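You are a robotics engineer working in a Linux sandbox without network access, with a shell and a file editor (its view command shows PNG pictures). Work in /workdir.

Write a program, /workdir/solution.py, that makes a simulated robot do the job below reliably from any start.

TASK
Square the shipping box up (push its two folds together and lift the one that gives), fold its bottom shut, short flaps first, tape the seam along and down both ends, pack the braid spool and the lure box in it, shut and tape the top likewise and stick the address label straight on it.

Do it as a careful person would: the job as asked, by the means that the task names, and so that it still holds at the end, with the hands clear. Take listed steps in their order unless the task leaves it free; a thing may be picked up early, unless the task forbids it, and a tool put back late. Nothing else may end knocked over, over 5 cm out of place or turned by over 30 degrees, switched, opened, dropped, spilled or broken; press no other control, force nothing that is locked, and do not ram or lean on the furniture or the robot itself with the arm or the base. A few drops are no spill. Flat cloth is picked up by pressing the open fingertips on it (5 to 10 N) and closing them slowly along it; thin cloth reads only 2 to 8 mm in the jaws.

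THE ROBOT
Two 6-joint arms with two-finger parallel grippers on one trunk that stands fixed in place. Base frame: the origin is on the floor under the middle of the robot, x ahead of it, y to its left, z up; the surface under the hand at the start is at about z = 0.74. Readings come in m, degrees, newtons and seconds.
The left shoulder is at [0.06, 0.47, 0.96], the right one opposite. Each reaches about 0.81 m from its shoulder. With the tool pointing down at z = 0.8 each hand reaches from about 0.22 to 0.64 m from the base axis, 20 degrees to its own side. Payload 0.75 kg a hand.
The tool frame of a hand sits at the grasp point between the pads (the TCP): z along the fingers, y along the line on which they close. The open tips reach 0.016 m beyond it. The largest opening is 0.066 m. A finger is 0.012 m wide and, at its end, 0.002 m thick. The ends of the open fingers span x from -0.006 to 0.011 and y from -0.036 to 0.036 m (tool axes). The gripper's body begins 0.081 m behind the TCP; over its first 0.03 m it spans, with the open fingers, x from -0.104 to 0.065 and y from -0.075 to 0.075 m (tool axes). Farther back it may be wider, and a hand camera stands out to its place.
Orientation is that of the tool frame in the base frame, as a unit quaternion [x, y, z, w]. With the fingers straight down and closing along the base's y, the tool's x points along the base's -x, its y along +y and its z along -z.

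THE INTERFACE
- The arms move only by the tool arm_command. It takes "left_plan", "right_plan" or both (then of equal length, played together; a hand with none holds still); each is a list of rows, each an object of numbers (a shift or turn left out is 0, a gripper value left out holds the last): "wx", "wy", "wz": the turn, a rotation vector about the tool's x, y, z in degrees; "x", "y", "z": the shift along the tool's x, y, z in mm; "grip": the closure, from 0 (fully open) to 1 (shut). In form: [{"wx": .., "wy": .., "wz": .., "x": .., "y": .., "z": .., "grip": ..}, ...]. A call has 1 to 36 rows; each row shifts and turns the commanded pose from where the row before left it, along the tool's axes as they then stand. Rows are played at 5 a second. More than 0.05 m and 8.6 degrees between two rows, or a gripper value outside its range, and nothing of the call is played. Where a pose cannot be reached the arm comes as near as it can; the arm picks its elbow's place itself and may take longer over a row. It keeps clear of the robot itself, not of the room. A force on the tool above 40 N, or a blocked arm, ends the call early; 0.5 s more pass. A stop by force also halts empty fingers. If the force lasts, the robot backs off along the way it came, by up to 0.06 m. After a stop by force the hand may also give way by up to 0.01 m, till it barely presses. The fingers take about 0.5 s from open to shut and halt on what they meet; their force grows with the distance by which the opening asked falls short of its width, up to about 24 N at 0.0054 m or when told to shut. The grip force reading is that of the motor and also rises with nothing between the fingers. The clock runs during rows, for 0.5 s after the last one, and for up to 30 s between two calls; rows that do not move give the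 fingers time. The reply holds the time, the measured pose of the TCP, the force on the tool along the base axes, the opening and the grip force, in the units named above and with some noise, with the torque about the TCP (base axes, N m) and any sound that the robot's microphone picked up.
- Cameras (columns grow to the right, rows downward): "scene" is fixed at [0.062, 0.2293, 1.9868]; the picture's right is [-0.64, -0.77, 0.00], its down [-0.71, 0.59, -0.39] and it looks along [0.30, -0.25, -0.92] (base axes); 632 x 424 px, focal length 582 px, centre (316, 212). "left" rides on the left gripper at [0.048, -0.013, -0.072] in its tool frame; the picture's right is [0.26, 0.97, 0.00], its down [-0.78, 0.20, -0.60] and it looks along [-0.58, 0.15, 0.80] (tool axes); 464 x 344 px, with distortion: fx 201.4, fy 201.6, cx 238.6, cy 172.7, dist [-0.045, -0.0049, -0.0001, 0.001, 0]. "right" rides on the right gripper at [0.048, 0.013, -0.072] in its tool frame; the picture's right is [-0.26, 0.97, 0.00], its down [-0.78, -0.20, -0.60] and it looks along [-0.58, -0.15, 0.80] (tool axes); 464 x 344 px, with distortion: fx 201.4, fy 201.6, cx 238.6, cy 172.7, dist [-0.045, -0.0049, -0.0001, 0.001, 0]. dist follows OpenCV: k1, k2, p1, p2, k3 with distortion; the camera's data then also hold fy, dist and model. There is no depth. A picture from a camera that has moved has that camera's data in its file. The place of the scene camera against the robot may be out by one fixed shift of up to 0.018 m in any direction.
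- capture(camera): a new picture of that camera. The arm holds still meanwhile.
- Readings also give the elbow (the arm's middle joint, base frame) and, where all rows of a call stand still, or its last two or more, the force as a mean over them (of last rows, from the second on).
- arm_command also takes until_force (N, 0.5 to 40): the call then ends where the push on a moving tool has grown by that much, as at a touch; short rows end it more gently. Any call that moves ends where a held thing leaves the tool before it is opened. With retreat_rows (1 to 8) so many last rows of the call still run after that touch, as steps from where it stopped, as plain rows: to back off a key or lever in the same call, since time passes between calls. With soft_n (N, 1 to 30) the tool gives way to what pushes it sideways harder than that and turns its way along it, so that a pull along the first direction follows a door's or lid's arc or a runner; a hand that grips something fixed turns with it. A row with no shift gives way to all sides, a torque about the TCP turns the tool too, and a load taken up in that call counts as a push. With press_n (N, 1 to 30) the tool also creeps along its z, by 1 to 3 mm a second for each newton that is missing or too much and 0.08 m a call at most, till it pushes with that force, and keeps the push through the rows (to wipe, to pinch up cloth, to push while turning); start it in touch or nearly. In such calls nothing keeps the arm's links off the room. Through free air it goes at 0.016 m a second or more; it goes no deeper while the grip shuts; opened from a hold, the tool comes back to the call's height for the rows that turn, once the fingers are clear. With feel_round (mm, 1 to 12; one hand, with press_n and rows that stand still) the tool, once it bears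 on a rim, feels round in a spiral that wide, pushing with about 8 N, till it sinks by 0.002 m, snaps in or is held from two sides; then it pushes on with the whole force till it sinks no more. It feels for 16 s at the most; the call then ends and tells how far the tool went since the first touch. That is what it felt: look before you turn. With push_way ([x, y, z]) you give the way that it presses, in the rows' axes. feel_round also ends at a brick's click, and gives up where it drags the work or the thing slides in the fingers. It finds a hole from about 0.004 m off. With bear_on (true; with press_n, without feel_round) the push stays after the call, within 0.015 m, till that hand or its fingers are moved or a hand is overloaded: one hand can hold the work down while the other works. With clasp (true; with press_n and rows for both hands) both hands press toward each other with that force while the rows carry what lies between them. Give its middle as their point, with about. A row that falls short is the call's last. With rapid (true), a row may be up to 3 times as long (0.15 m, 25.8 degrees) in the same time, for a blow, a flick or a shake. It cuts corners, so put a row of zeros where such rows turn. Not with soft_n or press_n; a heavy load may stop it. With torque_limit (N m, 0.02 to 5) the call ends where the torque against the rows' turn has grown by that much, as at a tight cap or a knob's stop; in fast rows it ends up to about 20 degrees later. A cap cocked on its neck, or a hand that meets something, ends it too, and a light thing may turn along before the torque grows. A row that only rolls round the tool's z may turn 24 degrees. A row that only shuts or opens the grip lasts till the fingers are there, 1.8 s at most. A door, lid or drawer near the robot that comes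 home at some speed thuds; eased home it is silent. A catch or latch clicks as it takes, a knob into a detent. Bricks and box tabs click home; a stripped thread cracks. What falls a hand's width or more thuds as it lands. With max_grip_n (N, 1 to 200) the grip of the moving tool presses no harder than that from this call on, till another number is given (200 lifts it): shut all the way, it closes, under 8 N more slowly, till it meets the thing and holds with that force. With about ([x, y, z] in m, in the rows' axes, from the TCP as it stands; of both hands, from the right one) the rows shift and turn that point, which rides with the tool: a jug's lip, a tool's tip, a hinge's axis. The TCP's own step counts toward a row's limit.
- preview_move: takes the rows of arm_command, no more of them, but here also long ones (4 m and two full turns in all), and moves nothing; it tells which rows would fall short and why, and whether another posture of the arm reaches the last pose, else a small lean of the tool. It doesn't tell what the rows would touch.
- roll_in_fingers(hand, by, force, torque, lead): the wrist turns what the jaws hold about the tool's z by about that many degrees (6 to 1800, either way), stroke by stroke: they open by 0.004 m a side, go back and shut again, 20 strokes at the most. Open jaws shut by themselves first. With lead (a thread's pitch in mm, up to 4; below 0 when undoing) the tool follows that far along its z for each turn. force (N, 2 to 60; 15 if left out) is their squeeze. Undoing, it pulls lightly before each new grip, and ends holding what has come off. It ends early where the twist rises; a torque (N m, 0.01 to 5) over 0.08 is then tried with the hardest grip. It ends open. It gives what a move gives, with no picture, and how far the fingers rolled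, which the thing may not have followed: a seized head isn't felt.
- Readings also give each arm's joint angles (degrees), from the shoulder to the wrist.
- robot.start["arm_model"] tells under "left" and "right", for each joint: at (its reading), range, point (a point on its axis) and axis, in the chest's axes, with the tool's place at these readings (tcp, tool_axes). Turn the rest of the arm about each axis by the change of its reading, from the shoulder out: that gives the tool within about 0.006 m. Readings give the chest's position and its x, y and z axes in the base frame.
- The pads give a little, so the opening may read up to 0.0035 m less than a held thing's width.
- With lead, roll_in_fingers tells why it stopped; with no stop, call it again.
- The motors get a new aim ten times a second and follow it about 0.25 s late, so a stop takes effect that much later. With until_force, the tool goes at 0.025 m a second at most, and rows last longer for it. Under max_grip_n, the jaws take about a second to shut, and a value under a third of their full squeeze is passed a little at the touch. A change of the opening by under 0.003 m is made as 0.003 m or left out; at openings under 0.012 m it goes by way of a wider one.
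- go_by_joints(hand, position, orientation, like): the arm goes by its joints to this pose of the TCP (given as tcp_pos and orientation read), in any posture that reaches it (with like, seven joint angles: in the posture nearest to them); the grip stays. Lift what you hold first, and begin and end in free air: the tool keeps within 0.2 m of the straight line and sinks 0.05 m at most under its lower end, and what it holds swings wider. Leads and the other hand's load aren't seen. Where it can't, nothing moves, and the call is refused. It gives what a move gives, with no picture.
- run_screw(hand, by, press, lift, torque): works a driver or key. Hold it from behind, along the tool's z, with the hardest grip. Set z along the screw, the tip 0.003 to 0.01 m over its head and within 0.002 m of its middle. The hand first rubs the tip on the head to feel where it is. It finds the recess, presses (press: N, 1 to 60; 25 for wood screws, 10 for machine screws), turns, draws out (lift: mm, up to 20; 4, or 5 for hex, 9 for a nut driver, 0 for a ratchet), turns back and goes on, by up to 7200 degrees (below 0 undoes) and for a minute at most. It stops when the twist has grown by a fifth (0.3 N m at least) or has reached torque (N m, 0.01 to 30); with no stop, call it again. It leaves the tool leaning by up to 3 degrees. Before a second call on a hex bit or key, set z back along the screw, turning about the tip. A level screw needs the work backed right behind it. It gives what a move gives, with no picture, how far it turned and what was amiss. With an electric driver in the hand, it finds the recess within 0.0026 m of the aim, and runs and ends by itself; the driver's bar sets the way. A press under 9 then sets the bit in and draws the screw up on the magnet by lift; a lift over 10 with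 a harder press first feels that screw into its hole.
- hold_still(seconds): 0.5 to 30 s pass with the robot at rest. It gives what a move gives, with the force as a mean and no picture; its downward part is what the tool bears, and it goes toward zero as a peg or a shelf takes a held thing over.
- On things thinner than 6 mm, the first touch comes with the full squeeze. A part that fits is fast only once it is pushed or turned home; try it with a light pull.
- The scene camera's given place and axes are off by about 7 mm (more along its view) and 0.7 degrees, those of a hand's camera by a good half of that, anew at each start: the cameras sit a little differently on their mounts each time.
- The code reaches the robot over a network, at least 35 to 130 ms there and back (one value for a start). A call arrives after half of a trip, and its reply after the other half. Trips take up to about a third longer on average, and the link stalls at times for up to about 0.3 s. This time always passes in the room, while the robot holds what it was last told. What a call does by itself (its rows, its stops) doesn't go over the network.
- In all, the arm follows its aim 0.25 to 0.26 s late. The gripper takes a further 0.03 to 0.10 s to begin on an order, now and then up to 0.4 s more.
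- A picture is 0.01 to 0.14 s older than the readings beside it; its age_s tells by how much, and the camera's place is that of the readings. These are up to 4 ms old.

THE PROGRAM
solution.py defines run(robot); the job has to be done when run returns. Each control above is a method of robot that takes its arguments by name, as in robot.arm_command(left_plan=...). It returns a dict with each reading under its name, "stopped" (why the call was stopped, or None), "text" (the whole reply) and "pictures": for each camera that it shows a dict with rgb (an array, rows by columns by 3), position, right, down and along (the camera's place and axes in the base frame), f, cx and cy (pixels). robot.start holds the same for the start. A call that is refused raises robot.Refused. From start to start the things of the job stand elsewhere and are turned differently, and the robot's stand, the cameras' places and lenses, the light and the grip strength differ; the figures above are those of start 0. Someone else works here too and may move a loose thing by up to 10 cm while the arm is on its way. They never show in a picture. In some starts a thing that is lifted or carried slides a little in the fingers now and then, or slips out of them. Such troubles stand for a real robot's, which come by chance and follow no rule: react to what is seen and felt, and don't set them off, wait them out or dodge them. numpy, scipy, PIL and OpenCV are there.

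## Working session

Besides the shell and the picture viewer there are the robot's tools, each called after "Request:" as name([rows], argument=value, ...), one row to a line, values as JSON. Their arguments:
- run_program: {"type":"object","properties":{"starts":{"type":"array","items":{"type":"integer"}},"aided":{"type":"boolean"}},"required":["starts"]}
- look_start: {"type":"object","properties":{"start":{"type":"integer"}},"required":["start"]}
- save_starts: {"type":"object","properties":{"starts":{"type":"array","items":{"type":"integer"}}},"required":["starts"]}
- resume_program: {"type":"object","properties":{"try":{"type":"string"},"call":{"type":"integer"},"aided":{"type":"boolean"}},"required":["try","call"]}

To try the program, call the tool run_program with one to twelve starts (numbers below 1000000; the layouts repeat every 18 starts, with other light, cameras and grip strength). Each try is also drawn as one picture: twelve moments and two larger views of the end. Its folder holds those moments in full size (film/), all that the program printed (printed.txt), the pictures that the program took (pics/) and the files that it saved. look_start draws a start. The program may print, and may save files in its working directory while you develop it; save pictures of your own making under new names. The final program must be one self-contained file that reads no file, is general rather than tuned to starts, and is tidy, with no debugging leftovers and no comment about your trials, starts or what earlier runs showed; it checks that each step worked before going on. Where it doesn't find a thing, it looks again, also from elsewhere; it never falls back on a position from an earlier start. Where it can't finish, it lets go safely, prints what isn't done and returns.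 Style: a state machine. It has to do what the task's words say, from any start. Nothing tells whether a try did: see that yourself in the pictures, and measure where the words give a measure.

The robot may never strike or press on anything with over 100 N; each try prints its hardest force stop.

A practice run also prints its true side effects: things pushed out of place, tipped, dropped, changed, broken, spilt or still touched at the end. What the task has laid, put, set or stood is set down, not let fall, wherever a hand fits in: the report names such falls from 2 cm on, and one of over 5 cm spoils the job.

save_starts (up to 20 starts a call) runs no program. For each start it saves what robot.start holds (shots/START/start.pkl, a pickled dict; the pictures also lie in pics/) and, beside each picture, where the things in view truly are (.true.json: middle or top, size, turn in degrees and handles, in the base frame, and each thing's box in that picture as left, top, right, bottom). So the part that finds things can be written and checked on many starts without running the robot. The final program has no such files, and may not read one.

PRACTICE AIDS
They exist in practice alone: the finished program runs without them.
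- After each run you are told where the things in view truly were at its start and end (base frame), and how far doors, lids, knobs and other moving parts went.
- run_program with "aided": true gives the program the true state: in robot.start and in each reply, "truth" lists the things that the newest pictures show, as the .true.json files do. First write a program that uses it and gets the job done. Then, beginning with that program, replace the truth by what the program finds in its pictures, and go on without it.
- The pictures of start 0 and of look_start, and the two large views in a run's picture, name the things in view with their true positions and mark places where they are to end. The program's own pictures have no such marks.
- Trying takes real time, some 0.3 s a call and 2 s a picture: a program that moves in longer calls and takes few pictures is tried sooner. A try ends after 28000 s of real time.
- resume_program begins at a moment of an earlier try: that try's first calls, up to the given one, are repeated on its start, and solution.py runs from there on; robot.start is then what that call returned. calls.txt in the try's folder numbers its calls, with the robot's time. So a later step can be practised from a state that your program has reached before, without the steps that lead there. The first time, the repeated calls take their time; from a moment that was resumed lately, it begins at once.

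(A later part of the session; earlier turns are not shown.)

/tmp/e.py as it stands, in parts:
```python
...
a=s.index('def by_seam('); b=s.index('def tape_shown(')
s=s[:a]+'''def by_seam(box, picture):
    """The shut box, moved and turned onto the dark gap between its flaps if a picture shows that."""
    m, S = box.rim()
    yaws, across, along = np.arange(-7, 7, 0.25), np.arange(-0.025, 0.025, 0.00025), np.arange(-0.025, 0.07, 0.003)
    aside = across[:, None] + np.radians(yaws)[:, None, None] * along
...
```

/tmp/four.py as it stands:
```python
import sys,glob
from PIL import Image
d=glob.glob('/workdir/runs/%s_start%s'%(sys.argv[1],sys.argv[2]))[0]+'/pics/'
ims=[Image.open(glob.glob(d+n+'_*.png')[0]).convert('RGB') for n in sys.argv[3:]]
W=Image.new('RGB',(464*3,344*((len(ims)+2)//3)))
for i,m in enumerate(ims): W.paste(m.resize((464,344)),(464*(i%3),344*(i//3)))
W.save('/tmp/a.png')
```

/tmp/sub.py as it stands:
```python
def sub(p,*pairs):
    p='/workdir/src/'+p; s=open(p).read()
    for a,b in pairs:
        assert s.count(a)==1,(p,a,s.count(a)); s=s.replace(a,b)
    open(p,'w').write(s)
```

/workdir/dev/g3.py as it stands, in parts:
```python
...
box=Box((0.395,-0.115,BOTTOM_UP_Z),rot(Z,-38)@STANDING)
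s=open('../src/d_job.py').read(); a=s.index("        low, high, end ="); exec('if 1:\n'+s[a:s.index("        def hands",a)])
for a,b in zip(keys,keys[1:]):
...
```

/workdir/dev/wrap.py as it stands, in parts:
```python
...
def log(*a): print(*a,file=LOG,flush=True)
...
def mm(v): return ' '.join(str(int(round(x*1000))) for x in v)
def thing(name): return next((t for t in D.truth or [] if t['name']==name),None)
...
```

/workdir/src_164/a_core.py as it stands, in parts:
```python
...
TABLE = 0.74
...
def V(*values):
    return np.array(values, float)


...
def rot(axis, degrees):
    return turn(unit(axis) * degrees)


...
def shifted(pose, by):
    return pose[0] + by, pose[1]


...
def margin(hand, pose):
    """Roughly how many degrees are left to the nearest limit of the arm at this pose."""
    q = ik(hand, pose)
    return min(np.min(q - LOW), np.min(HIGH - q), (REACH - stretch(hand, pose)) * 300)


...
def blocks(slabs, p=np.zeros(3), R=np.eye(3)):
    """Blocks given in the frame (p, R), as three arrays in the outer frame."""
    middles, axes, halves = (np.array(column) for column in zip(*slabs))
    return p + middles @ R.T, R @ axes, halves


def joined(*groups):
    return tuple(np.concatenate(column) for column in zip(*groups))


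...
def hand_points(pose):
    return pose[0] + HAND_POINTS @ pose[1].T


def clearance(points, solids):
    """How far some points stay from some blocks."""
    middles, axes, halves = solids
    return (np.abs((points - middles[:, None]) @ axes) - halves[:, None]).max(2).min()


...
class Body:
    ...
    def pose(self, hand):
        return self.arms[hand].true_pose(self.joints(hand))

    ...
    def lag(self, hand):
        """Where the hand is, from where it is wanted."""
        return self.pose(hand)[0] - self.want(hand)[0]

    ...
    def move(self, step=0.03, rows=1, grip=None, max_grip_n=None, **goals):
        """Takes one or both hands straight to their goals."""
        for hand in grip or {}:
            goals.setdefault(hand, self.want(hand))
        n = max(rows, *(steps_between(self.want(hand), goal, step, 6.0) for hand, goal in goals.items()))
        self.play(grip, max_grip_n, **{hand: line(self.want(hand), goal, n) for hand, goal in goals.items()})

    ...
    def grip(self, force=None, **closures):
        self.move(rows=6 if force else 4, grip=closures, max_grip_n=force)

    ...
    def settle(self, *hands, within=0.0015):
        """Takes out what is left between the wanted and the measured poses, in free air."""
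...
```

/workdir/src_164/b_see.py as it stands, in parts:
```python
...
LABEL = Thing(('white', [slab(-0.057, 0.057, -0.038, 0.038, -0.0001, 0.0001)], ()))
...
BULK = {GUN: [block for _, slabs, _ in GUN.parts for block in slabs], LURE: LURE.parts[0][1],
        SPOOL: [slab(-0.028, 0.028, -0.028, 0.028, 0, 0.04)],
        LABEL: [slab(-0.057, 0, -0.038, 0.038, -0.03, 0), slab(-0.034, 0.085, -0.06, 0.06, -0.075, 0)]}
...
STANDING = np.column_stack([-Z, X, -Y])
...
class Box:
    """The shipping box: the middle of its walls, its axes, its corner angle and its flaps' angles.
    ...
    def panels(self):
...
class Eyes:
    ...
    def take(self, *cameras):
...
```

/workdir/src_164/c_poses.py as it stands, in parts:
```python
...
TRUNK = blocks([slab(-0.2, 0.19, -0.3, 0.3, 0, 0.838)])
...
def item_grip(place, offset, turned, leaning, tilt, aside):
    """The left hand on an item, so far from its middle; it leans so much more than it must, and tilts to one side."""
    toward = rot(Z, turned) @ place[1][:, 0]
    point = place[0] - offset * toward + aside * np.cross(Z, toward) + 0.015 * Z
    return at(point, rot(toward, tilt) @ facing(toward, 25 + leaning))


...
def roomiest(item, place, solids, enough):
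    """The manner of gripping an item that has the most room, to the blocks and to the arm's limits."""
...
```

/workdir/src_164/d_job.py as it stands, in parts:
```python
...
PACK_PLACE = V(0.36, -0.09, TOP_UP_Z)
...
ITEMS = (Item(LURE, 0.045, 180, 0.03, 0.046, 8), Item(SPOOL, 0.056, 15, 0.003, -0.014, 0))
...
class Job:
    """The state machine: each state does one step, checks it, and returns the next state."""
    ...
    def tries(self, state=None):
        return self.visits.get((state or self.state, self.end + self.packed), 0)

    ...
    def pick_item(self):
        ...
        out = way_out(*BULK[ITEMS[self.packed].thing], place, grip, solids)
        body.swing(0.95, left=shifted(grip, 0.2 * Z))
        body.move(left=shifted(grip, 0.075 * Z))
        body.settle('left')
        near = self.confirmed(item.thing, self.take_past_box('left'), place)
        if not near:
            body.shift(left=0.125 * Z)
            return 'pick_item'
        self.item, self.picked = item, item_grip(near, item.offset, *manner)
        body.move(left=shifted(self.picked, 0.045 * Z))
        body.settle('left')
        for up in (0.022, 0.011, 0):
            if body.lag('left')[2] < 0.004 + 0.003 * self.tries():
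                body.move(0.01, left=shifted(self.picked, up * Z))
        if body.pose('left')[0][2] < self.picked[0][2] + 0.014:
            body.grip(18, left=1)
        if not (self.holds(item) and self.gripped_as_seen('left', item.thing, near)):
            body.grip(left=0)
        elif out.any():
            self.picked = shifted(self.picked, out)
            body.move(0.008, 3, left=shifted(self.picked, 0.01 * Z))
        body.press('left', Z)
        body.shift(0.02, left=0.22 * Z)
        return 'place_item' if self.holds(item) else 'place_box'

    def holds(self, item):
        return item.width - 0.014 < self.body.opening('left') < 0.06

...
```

View /tmp/sheet.png

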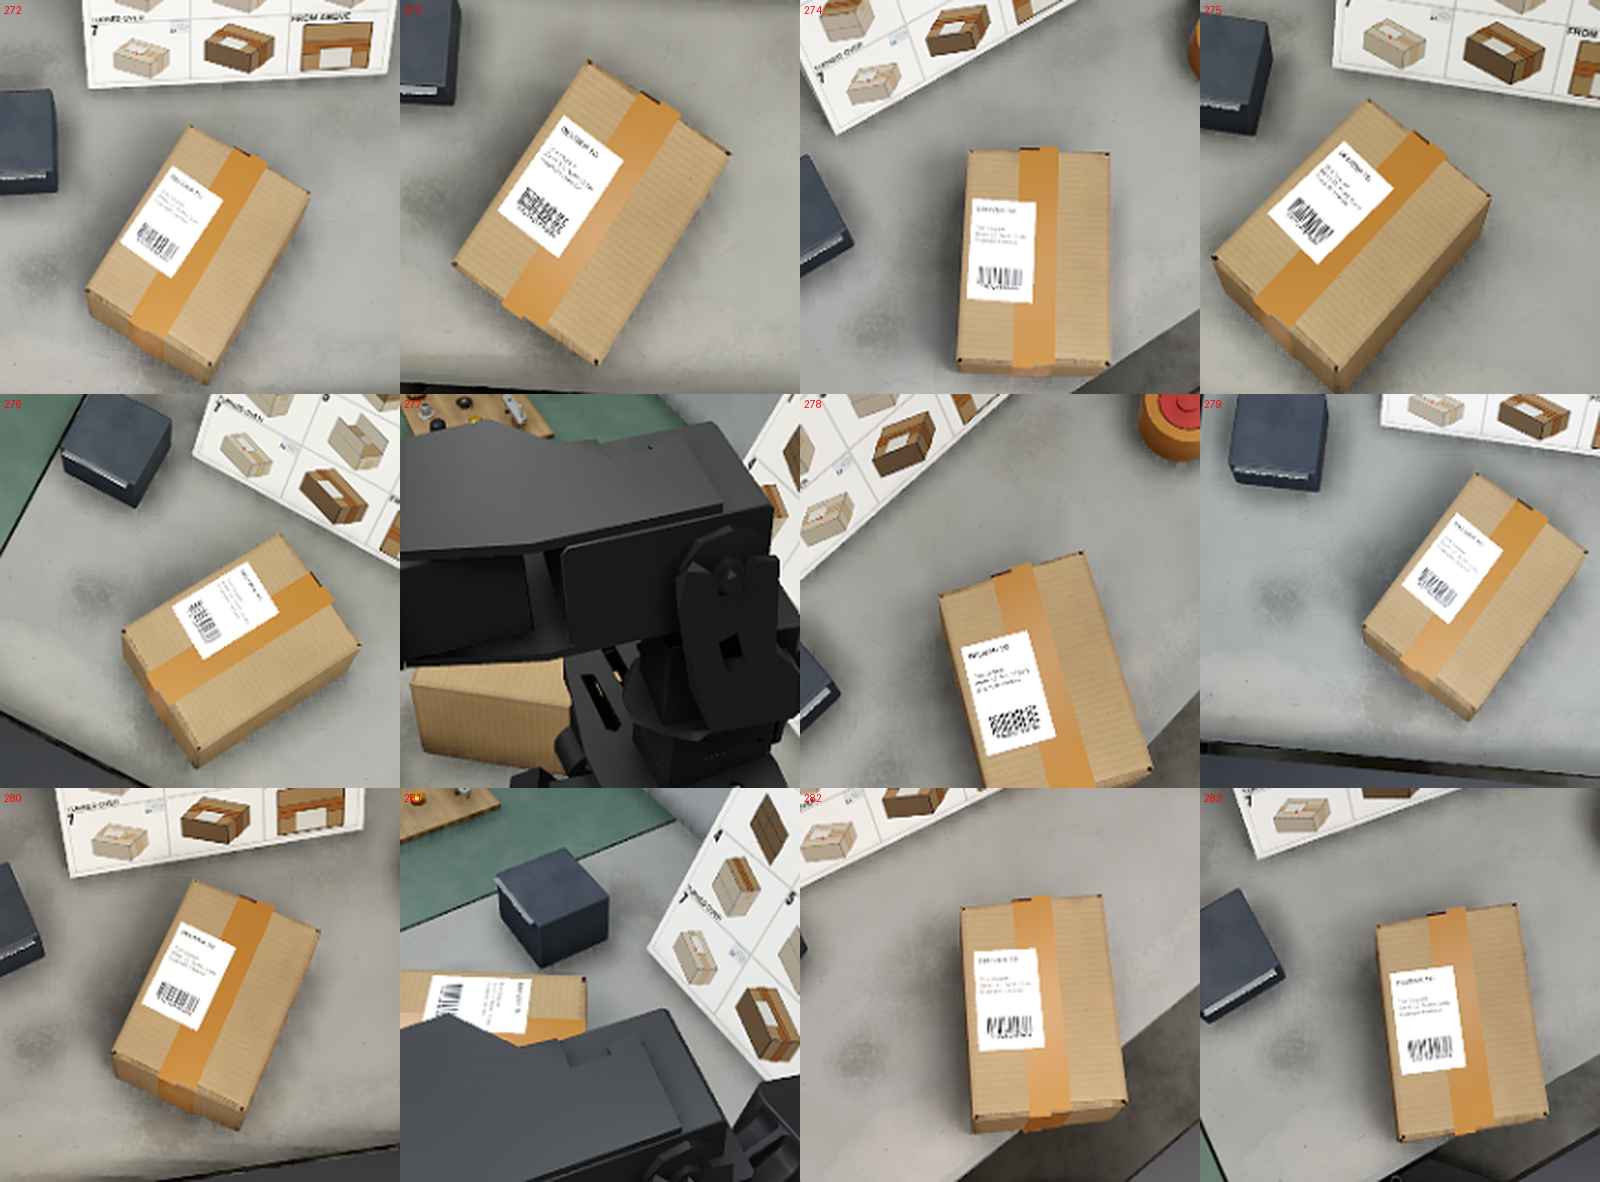

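View /tmp/ends1.png

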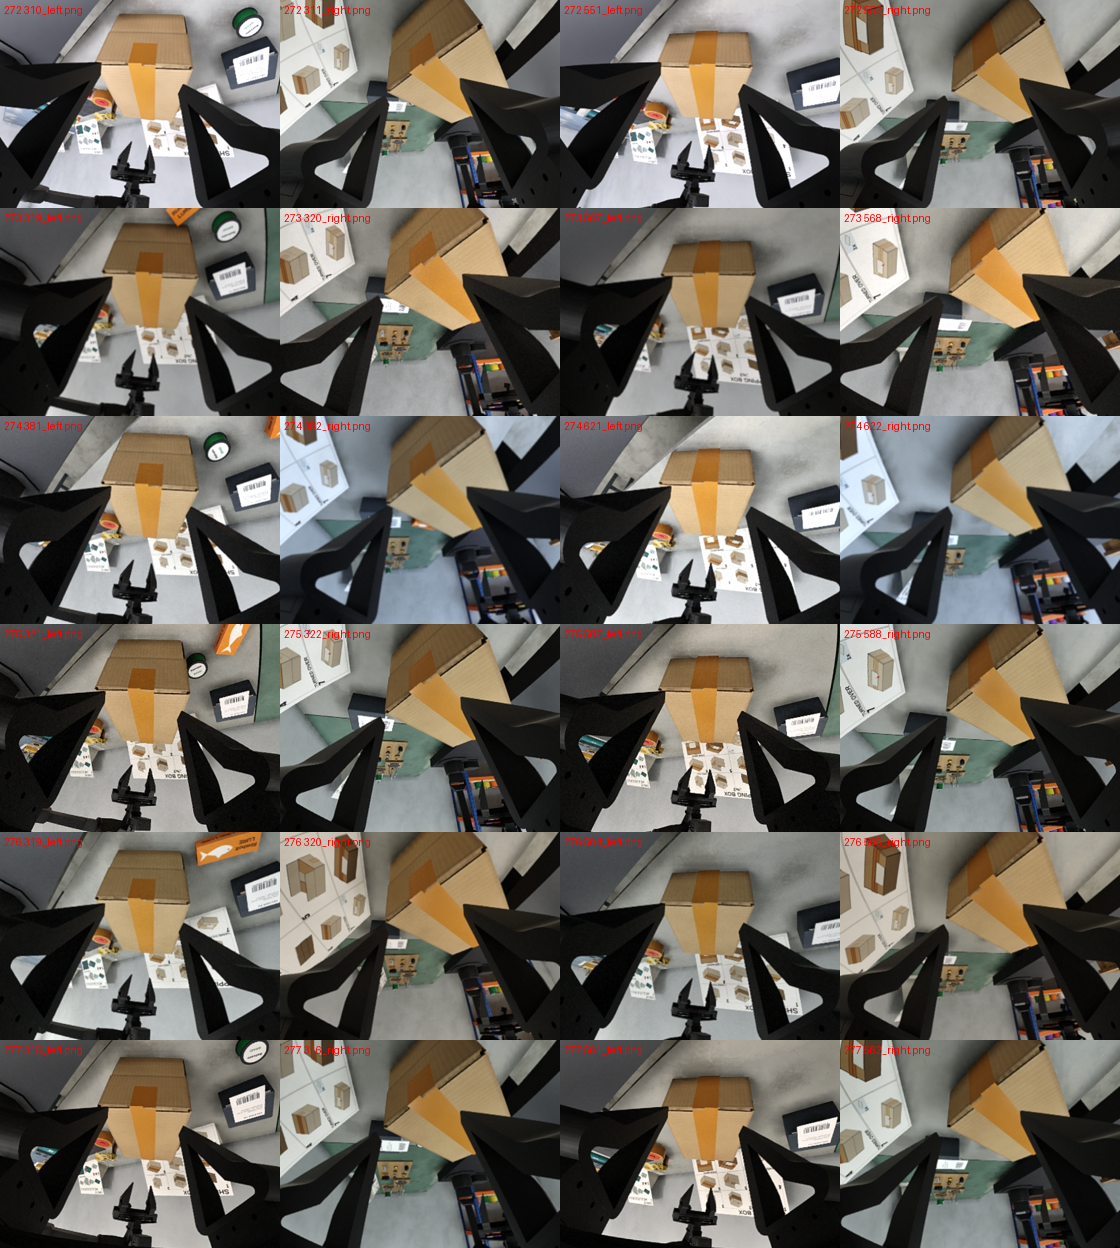

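View /tmp/ends.png

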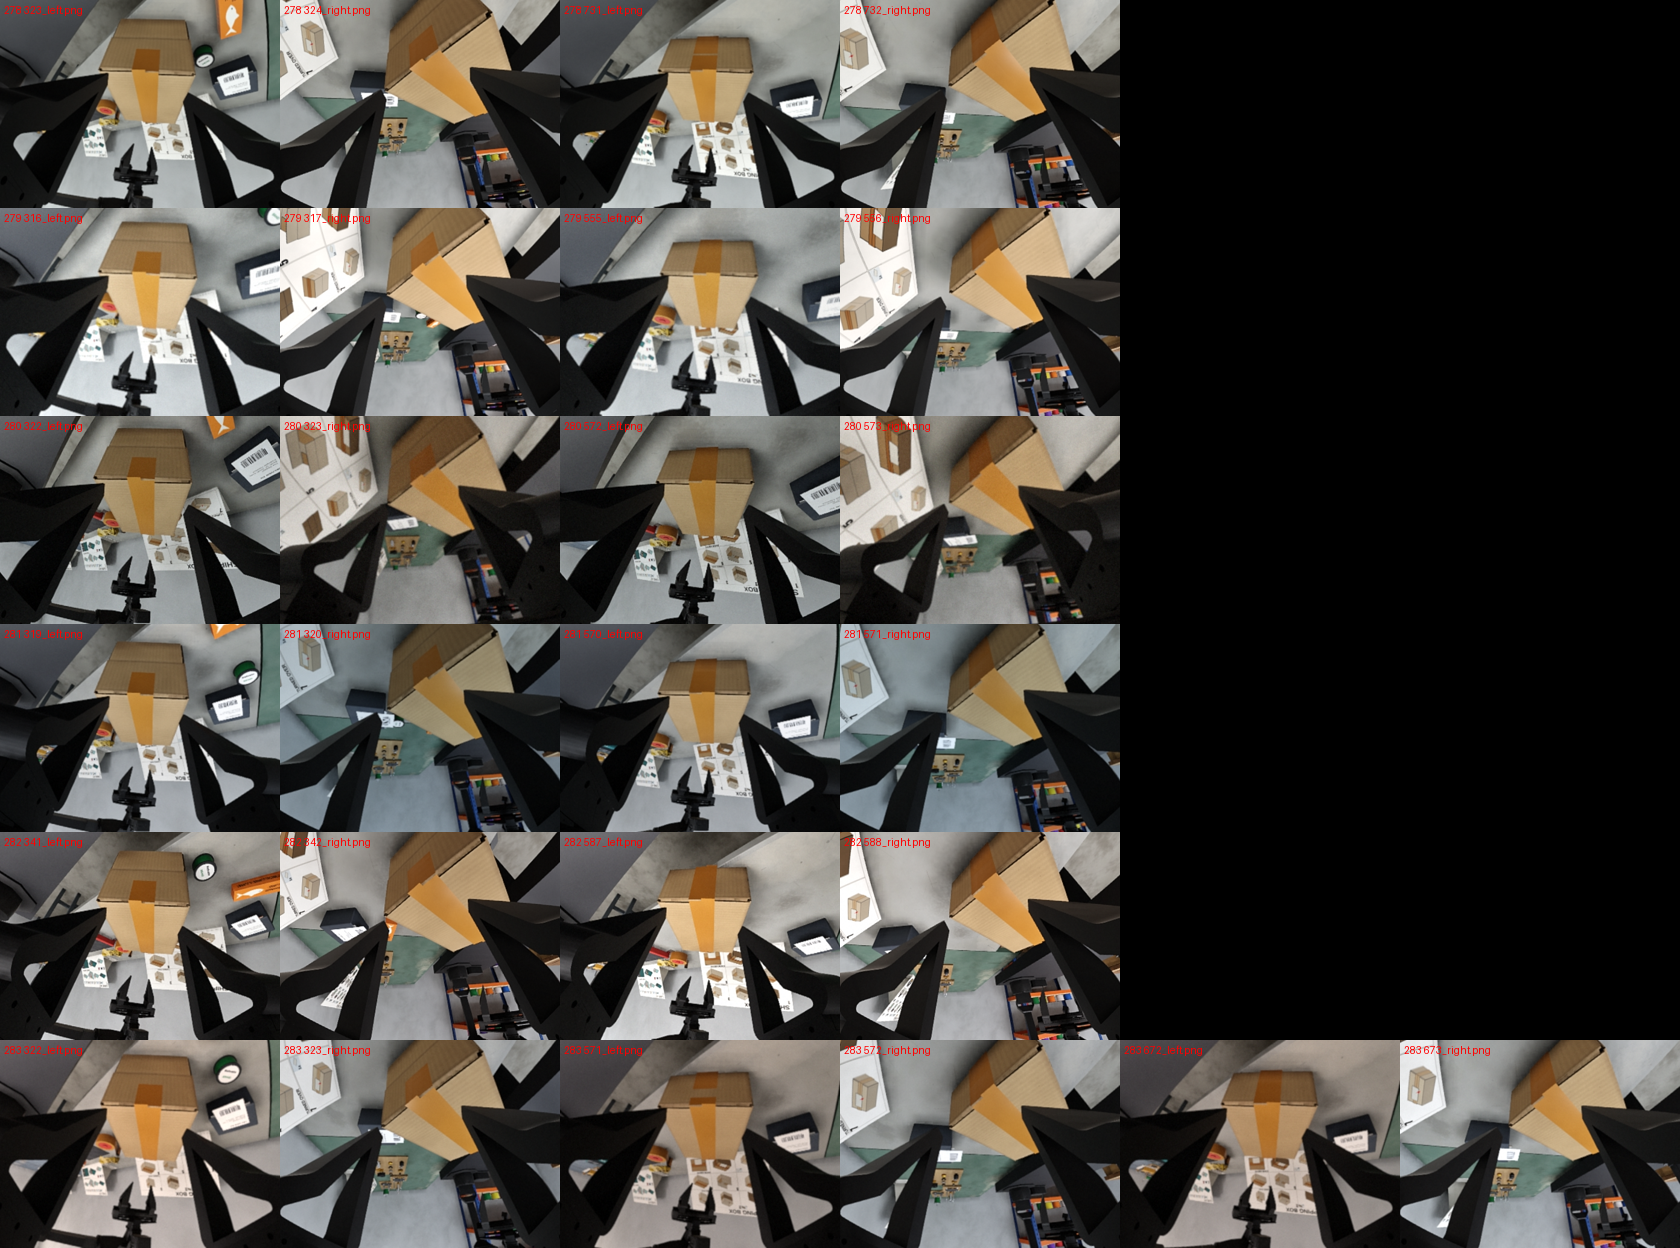

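```bash
cd /workdir; cat > /tmp/inside.py <<'E'
import sys,glob,os
from PIL import Image, ImageDraw
tr=sys.argv[1]; ims=[]
def pics(s): return sorted(glob.glob(f'runs/{tr}_start{s}/pics/*.png'),key=lambda f:int(os.path.basename(f).split('_')[0]))
def add(s,f,crop=None):
    im=Image.open(f).convert('RGB')
    if crop: im=im.crop(crop)
    im=im.resize((320,237)); ImageDraw.Draw(im).text((4,4),f'{s} {os.path.basename(f)}',fill=(255,0,0)); ims.append(im)
for s in map(int,sys.argv[2:]):
    fs=pics(s); k=''.join(os.path.basename(f).split('_')[1][0] for f in fs)
    i=k.rfind('slrsslrs'); print(s,i,k[max(i-45,0):i+10]); add(s,fs[i+2])
for s in (277,281): add(s,pics(s)[-1])
W=5; sh=Image.new('RGB',(320*W,237*((len(ims)+W-1)//W)))
for i,c in enumerate(ims): sh.paste(c,((i%W)*320,(i//W)*237))
sh.save('/tmp/a.png')
ims=[]
for f in pics(278):
    n=int(os.path.basename(f).split('_')[0])
    if 345<n<560 and 'left' in f: add(278,f)
W=6; sh=Image.new('RGB',(320*W,237*((len(ims)+W-1)//W)))
for i,c in enumerate(ims): sh.paste(c,((i%W)*320,(i//W)*237))
sh.resize((int(sh.width*.8),int(sh.height*.8))).save('/tmp/b.png')
E
python3 /tmp/inside.py 164 $(seq 272 283)
```

```text
272 100 rlrlrlrlrlsrrrrrrrrrrslrsslrlsllslslsllslsslrslrsslrsrs
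273 107 lrlsrrrrrrrrrrrrrrslrsslrlsllsllslslsllslsslrslrsslrsrs
274 123 rlrlrlsrrrrrrrrrrrrrrslrsslrlsllslslsllslsslrslrsslrsrs
275 110 srrrrrrrrrrrrrrslrsslrlsllslslslslrlsllslsslrslrsslrsrs
276 101 lrlrlrlrlsrrrrrrrrrrrslrsslrlsllslslsllslsslrslrsslrsrs
277 104 rlrlrlsrrrrrrrrrrrrrrslrsslrlsllslslsllslsslrslrsslrsrs
278 152 slslrlslslrlslslrlslslrlslslrlslslrlsllslsslrslrsslrsrs
279 106 rlrlsrrrrrrrrrrrrrrslrsslrlslsllslslsllslsslrslrsslrsrs
280 104 rlrlrlsrrrrrrrrrrrrrrslrsslrlsllslslsllslsslrslrsslrsrs
281 104 rlrlrlsrrrrrrrrrrrrrrslrsslrlsllslslsllslsslrslrsslrsrs
282 108 rlrlrlsrrrrrrrrrrrrrrslrsslrlsllslslsllslsslrslrsslrsrs
283 104 rlrlrlsrrrrrrrrrrrrrrslrsslrlsllslslsllslsslrslrsslrsrs
```

View /tmp/a.png

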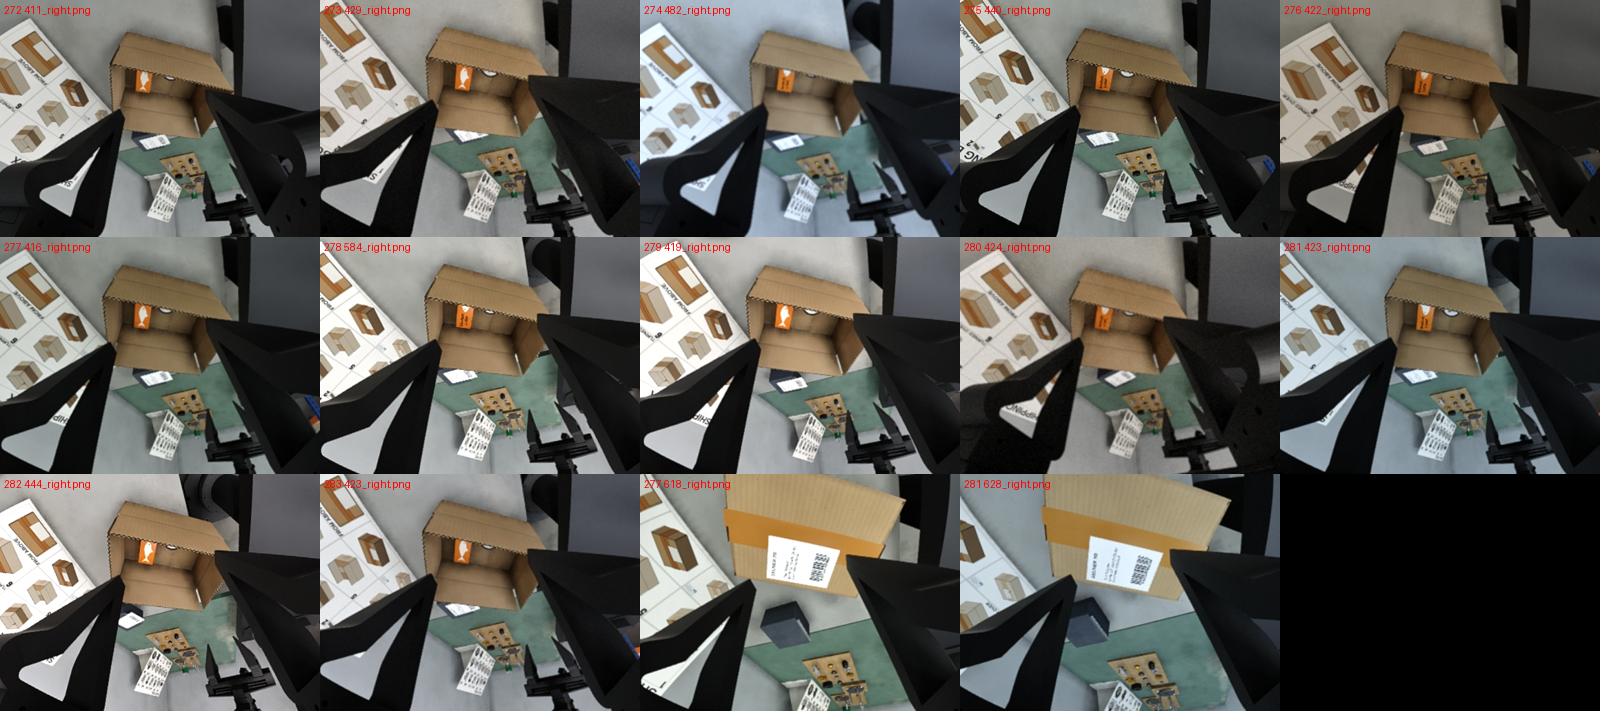

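View /tmp/b.png

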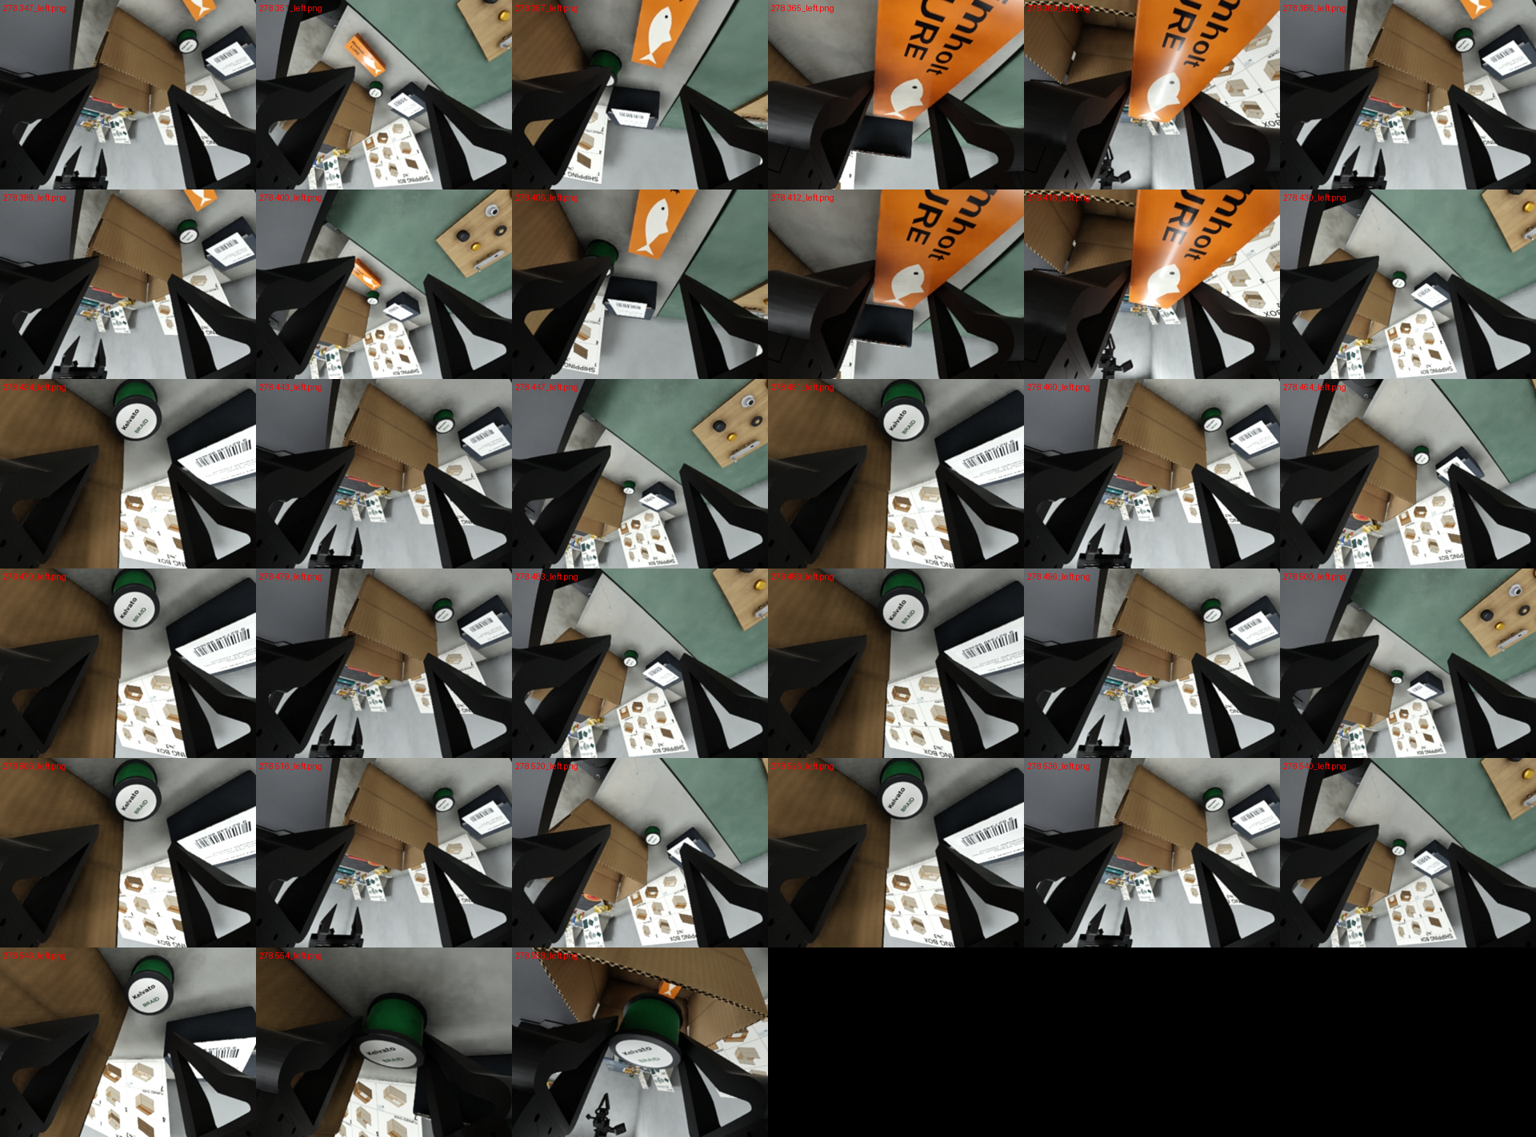

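```bash
cd /workdir; grep -n "def hand_points" -B14 -A14 src/*.py | cut -d- -f3- | cut -c1-140; grep -n "def item_grip" -A5 src/c_poses.py; cat > /tmp/t5.py <<'E'
exec(open('/tmp/ld.py').read())
item=ITEMS[1]
for sp,lab in (((0.464,0.036),(0.57,0.09,0)),((0.399,0.04),(0.56,0.111,-2))):
  for dy in (0,0.008):
    place=(V(*sp,TABLE),np.eye(3)); box=Box(PACK_PLACE+dy*Y,STANDING,90,[0]*4+[90]*4)
    L=blocks(BULK[LABEL],V(lab[0],lab[1],0.815),rot(Z,lab[2])); solids=joined(box.panels(),TRUNK,L)
    for t in (1,7):
        m=roomiest(item,place,solids,5+5*t); g=item_grip(place,item.offset,*m)
        print(sp,dy,t,m,[round(1000*clearance(hand_points(g)+u*Z,box.panels())) for u in (0,.011,.025,.05,.075,.1)],round(1000*clearance(hand_points(g),L)),round(margin('left',g)),round(margin('left',shifted(g,0.15*Z))))
E
python3 /tmp/t5.py; sed -n 392,425p runs/164_start278/calls.txt | tr '\n' ';'; python3 /tmp/four.py 164 278 434 524 544 442 444 554
```

```text
    slabs = [slab(-0.03, 0.03, -0.08, 0.08, -0.11, -0.078)]
    for side, (z0, z1, thick, wide) in itertools.product((1, -1), (
            (-0.01, 0.019, 0.009, 0.012), (-0.035, -0.01, 0.018, 0.02), (-0.08, -0.035, 0.04, 0.027))):
        slabs.append(slab(-wide, wide, *sorted((side * (opening / 2 - 0.003), side * (opening / 2 + thick))), z0, z1))
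    return slabs


BODY_SLABS = [slab(0.03, 0.075, -0.035, 0.035, -0.11, -0.065), slab(-0.115, -0.03, -0.035, 0.035, -0.155, -0.1),
              slab(-0.045, 0.045, -0.045, 0.045, -0.23, -0.11)]
HAND_POINTS = np.array([(x, side * y, z) for side in (1, -1) for x, y, z in (
    (0, 0.036, 0.016), (0, 0.046, -0.012), (0, 0.056, -0.031), (0, 0.066, -0.05), (0, 0.075, -0.09),
    (0.065, 0.025, -0.065), (0.065, 0.025, -0.11), (-0.11, 0.025, -0.105), (-0.11, 0.025, -0.15), (0, 0.04, -0.2))])


src/a_core.py:216:def hand_points(pose):
    return pose[0] + HAND_POINTS @ pose[1].T


def clearance(points, solids):
    """How far some points stay from some blocks."""
    middles, axes, halves = solids
    return (np.abs((points - middles[:, None]) @ axes) - halves[:, None]).max(2).min()


# ------------------------------------------------------------------------------------ motion

STIFFNESS = V(43, 265, 227, 78, 37, 10.4)       # N m per radian of each joint
FRICTION_LAG = V(0.3, 0.55, 0.5, 0.3, 0.15, 0.3)  # degrees by which each joint trails its aim
MOST_LOAD = V(7, 0.5, 0.5, 7, 3, 0)
197:def item_grip(place, offset, turned, leaning, tilt, aside):
198-    """The left hand on an item, so far from its middle; it leans so much more than it must, and tilts to one side."""
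199-    toward = rot(Z, turned) @ place[1][:, 0]
200-    point = place[0] - offset * toward + aside * np.cross(Z, toward) + 0.015 * Z
201-    return at(point, rot(toward, tilt) @ facing(toward, 25 + leaning))
202-
(0.464, 0.036) 0 1 (120, 0, -7, 0) [11, 11, 13, 17, 17, 17] 11 24 23
(0.464, 0.036) 0 7 (120, 0, -7, 0) [11, 11, 13, 17, 17, 17] 11 24 23
(0.464, 0.036) 0.008 1 (120, 0, -7, 0) [9, 9, 9, 9, 9, 9] 11 24 23
(0.464, 0.036) 0.008 7 (120, 0, -7, 0) [9, 9, 9, 9, 9, 9] 11 24 23
(0.399, 0.04) 0 1 (135, 0, 0, 0) [9, 9, 9, 12, 12, 12] 75 30 35
(0.399, 0.04) 0 7 (90, 14, 0, 0) [29, 29, 29, 38, 38, 38] 29 28 40
(0.399, 0.04) 0.008 1 (90, 0, 0, 0) [15, 15, 15, 30, 30, 30] 36 27 29
(0.399, 0.04) 0.008 7 (90, 14, 0, 0) [21, 21, 21, 30, 30, 30] 29 28 40
392 774.4 s capture;393 774.5 s capture;394 778.0 s arm_command;395 779.6 s arm_command;396 779.6 s capture;397 780.6 s arm_command;398 781.7 s arm_command;399 782.7 s arm_command;400 783.8 s arm_command;401 785.2 s arm_command;402 788.1 s arm_command;403 793.5 s arm_command;404 793.5 s capture;405 793.6 s capture;406 793.7 s capture;407 801.7 s arm_command;408 804.2 s arm_command;409 804.3 s capture;410 804.4 s capture;411 808.9 s arm_command;412 810.5 s arm_command;413 810.5 s capture;414 811.5 s arm_command;415 812.5 s arm_command;416 813.4 s arm_command;417 814.6 s arm_command;418 815.9 s arm_command;419 818.9 s arm_command;420 824.3 s arm_command;421 824.3 s capture;422 824.4 s capture;423 824.5 s capture;424 832.4 s arm_command;425 834.3 s arm_command;Traceback (most recent call last):
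  File "/tmp/four.py", line 4, in <module>
    ims=[Image.open(glob.glob(d+n+'_*.png')[0]).convert('RGB') for n in sys.argv[3:]]
                    ~~~~~~~~~~~~~~~~~~~~~~~^^^
IndexError: list index out of range
```

View /tmp/a.png

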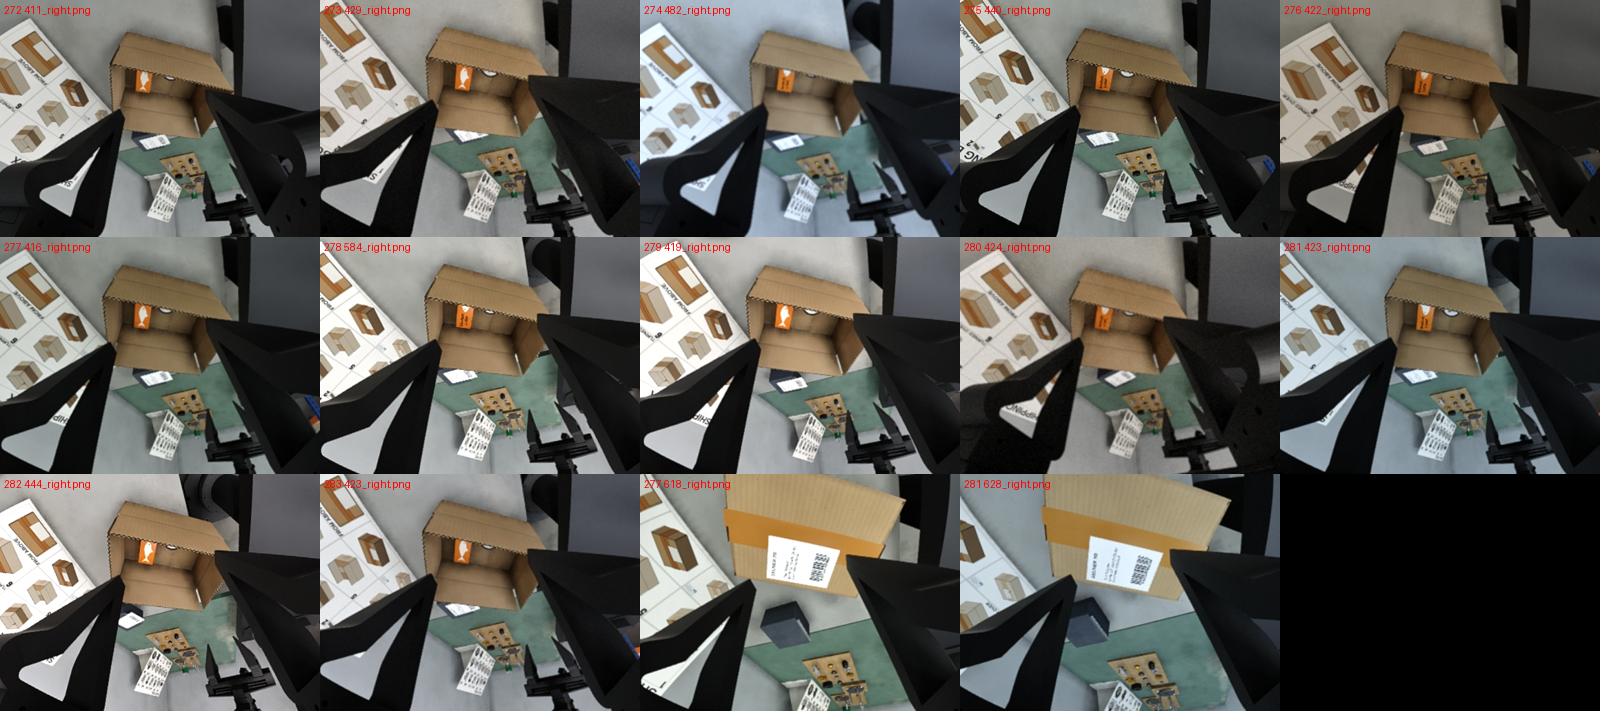

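```bash
cd /workdir; python3 - <<'E'
exec(open('/tmp/sub.py').read())
sub('d_job.py',('''        self.item, self.picked = item, item_grip(near, item.offset, *manner)
        body.move(left=shifted(self.picked, 0.045 * Z))
        body.settle('left')
        for up in (0.022, 0.011, 0):
            if body.lag('left')[2] < 0.004 + 0.003 * self.tries():
                body.move(0.01, left=shifted(self.picked, up * Z))
        if body.pose('left')[0][2] < self.picked[0][2] + 0.014:
            body.grip(18, left=1)
''','''        self.item, grip = item, item_grip(near, item.offset, *manner)
        if any(self.gets_round(shifted(grip, aside * grip[1][:, 1])) for aside in (0, 0.004, -0.004)):
            body.grip(18, left=1)
'''),('''    def holds(self, item):
''','''    def gets_round(self, grip):
        """Lowers the open left hand gently to a grip, and tells whether the fingers got down beside the item."""
        body, self.picked = self.body, grip
        body.move(left=shifted(grip, 0.045 * Z))
        body.settle('left')
        for up in (0.022, 0.011, 0):
            if body.lag('left')[2] < 0.004 + 0.003 * self.tries():
                body.move(0.01, left=shifted(grip, up * Z))
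        return body.pose('left')[0][2] < grip[0][2] + 0.014

    def holds(self, item):
'''))
E
cat > dev/x_pick.py <<'E'
_gr=Job.gets_round
def gr(self,grip):
    ok=_gr(self,grip); t=thing('braid spool' if self.packed else 'lure box'); p,R=self.body.pose('left')
    log('   ROUND',ok,mm(grip[0]),'at',mm(p),'item in tool',t and mm(R.T@(np.array(t['centre'])-p)))
    if not ok: self.eyes.take('left','scene')
    return ok
Job.gets_round=gr
_ro=roomiest
def roomiest(*a):
    m=_ro(*a); log('   MANNER',m); return m
E
python3 dev/mk.py stop=shut_end:1 x=x_pick.py
```

```text
(no output)
```

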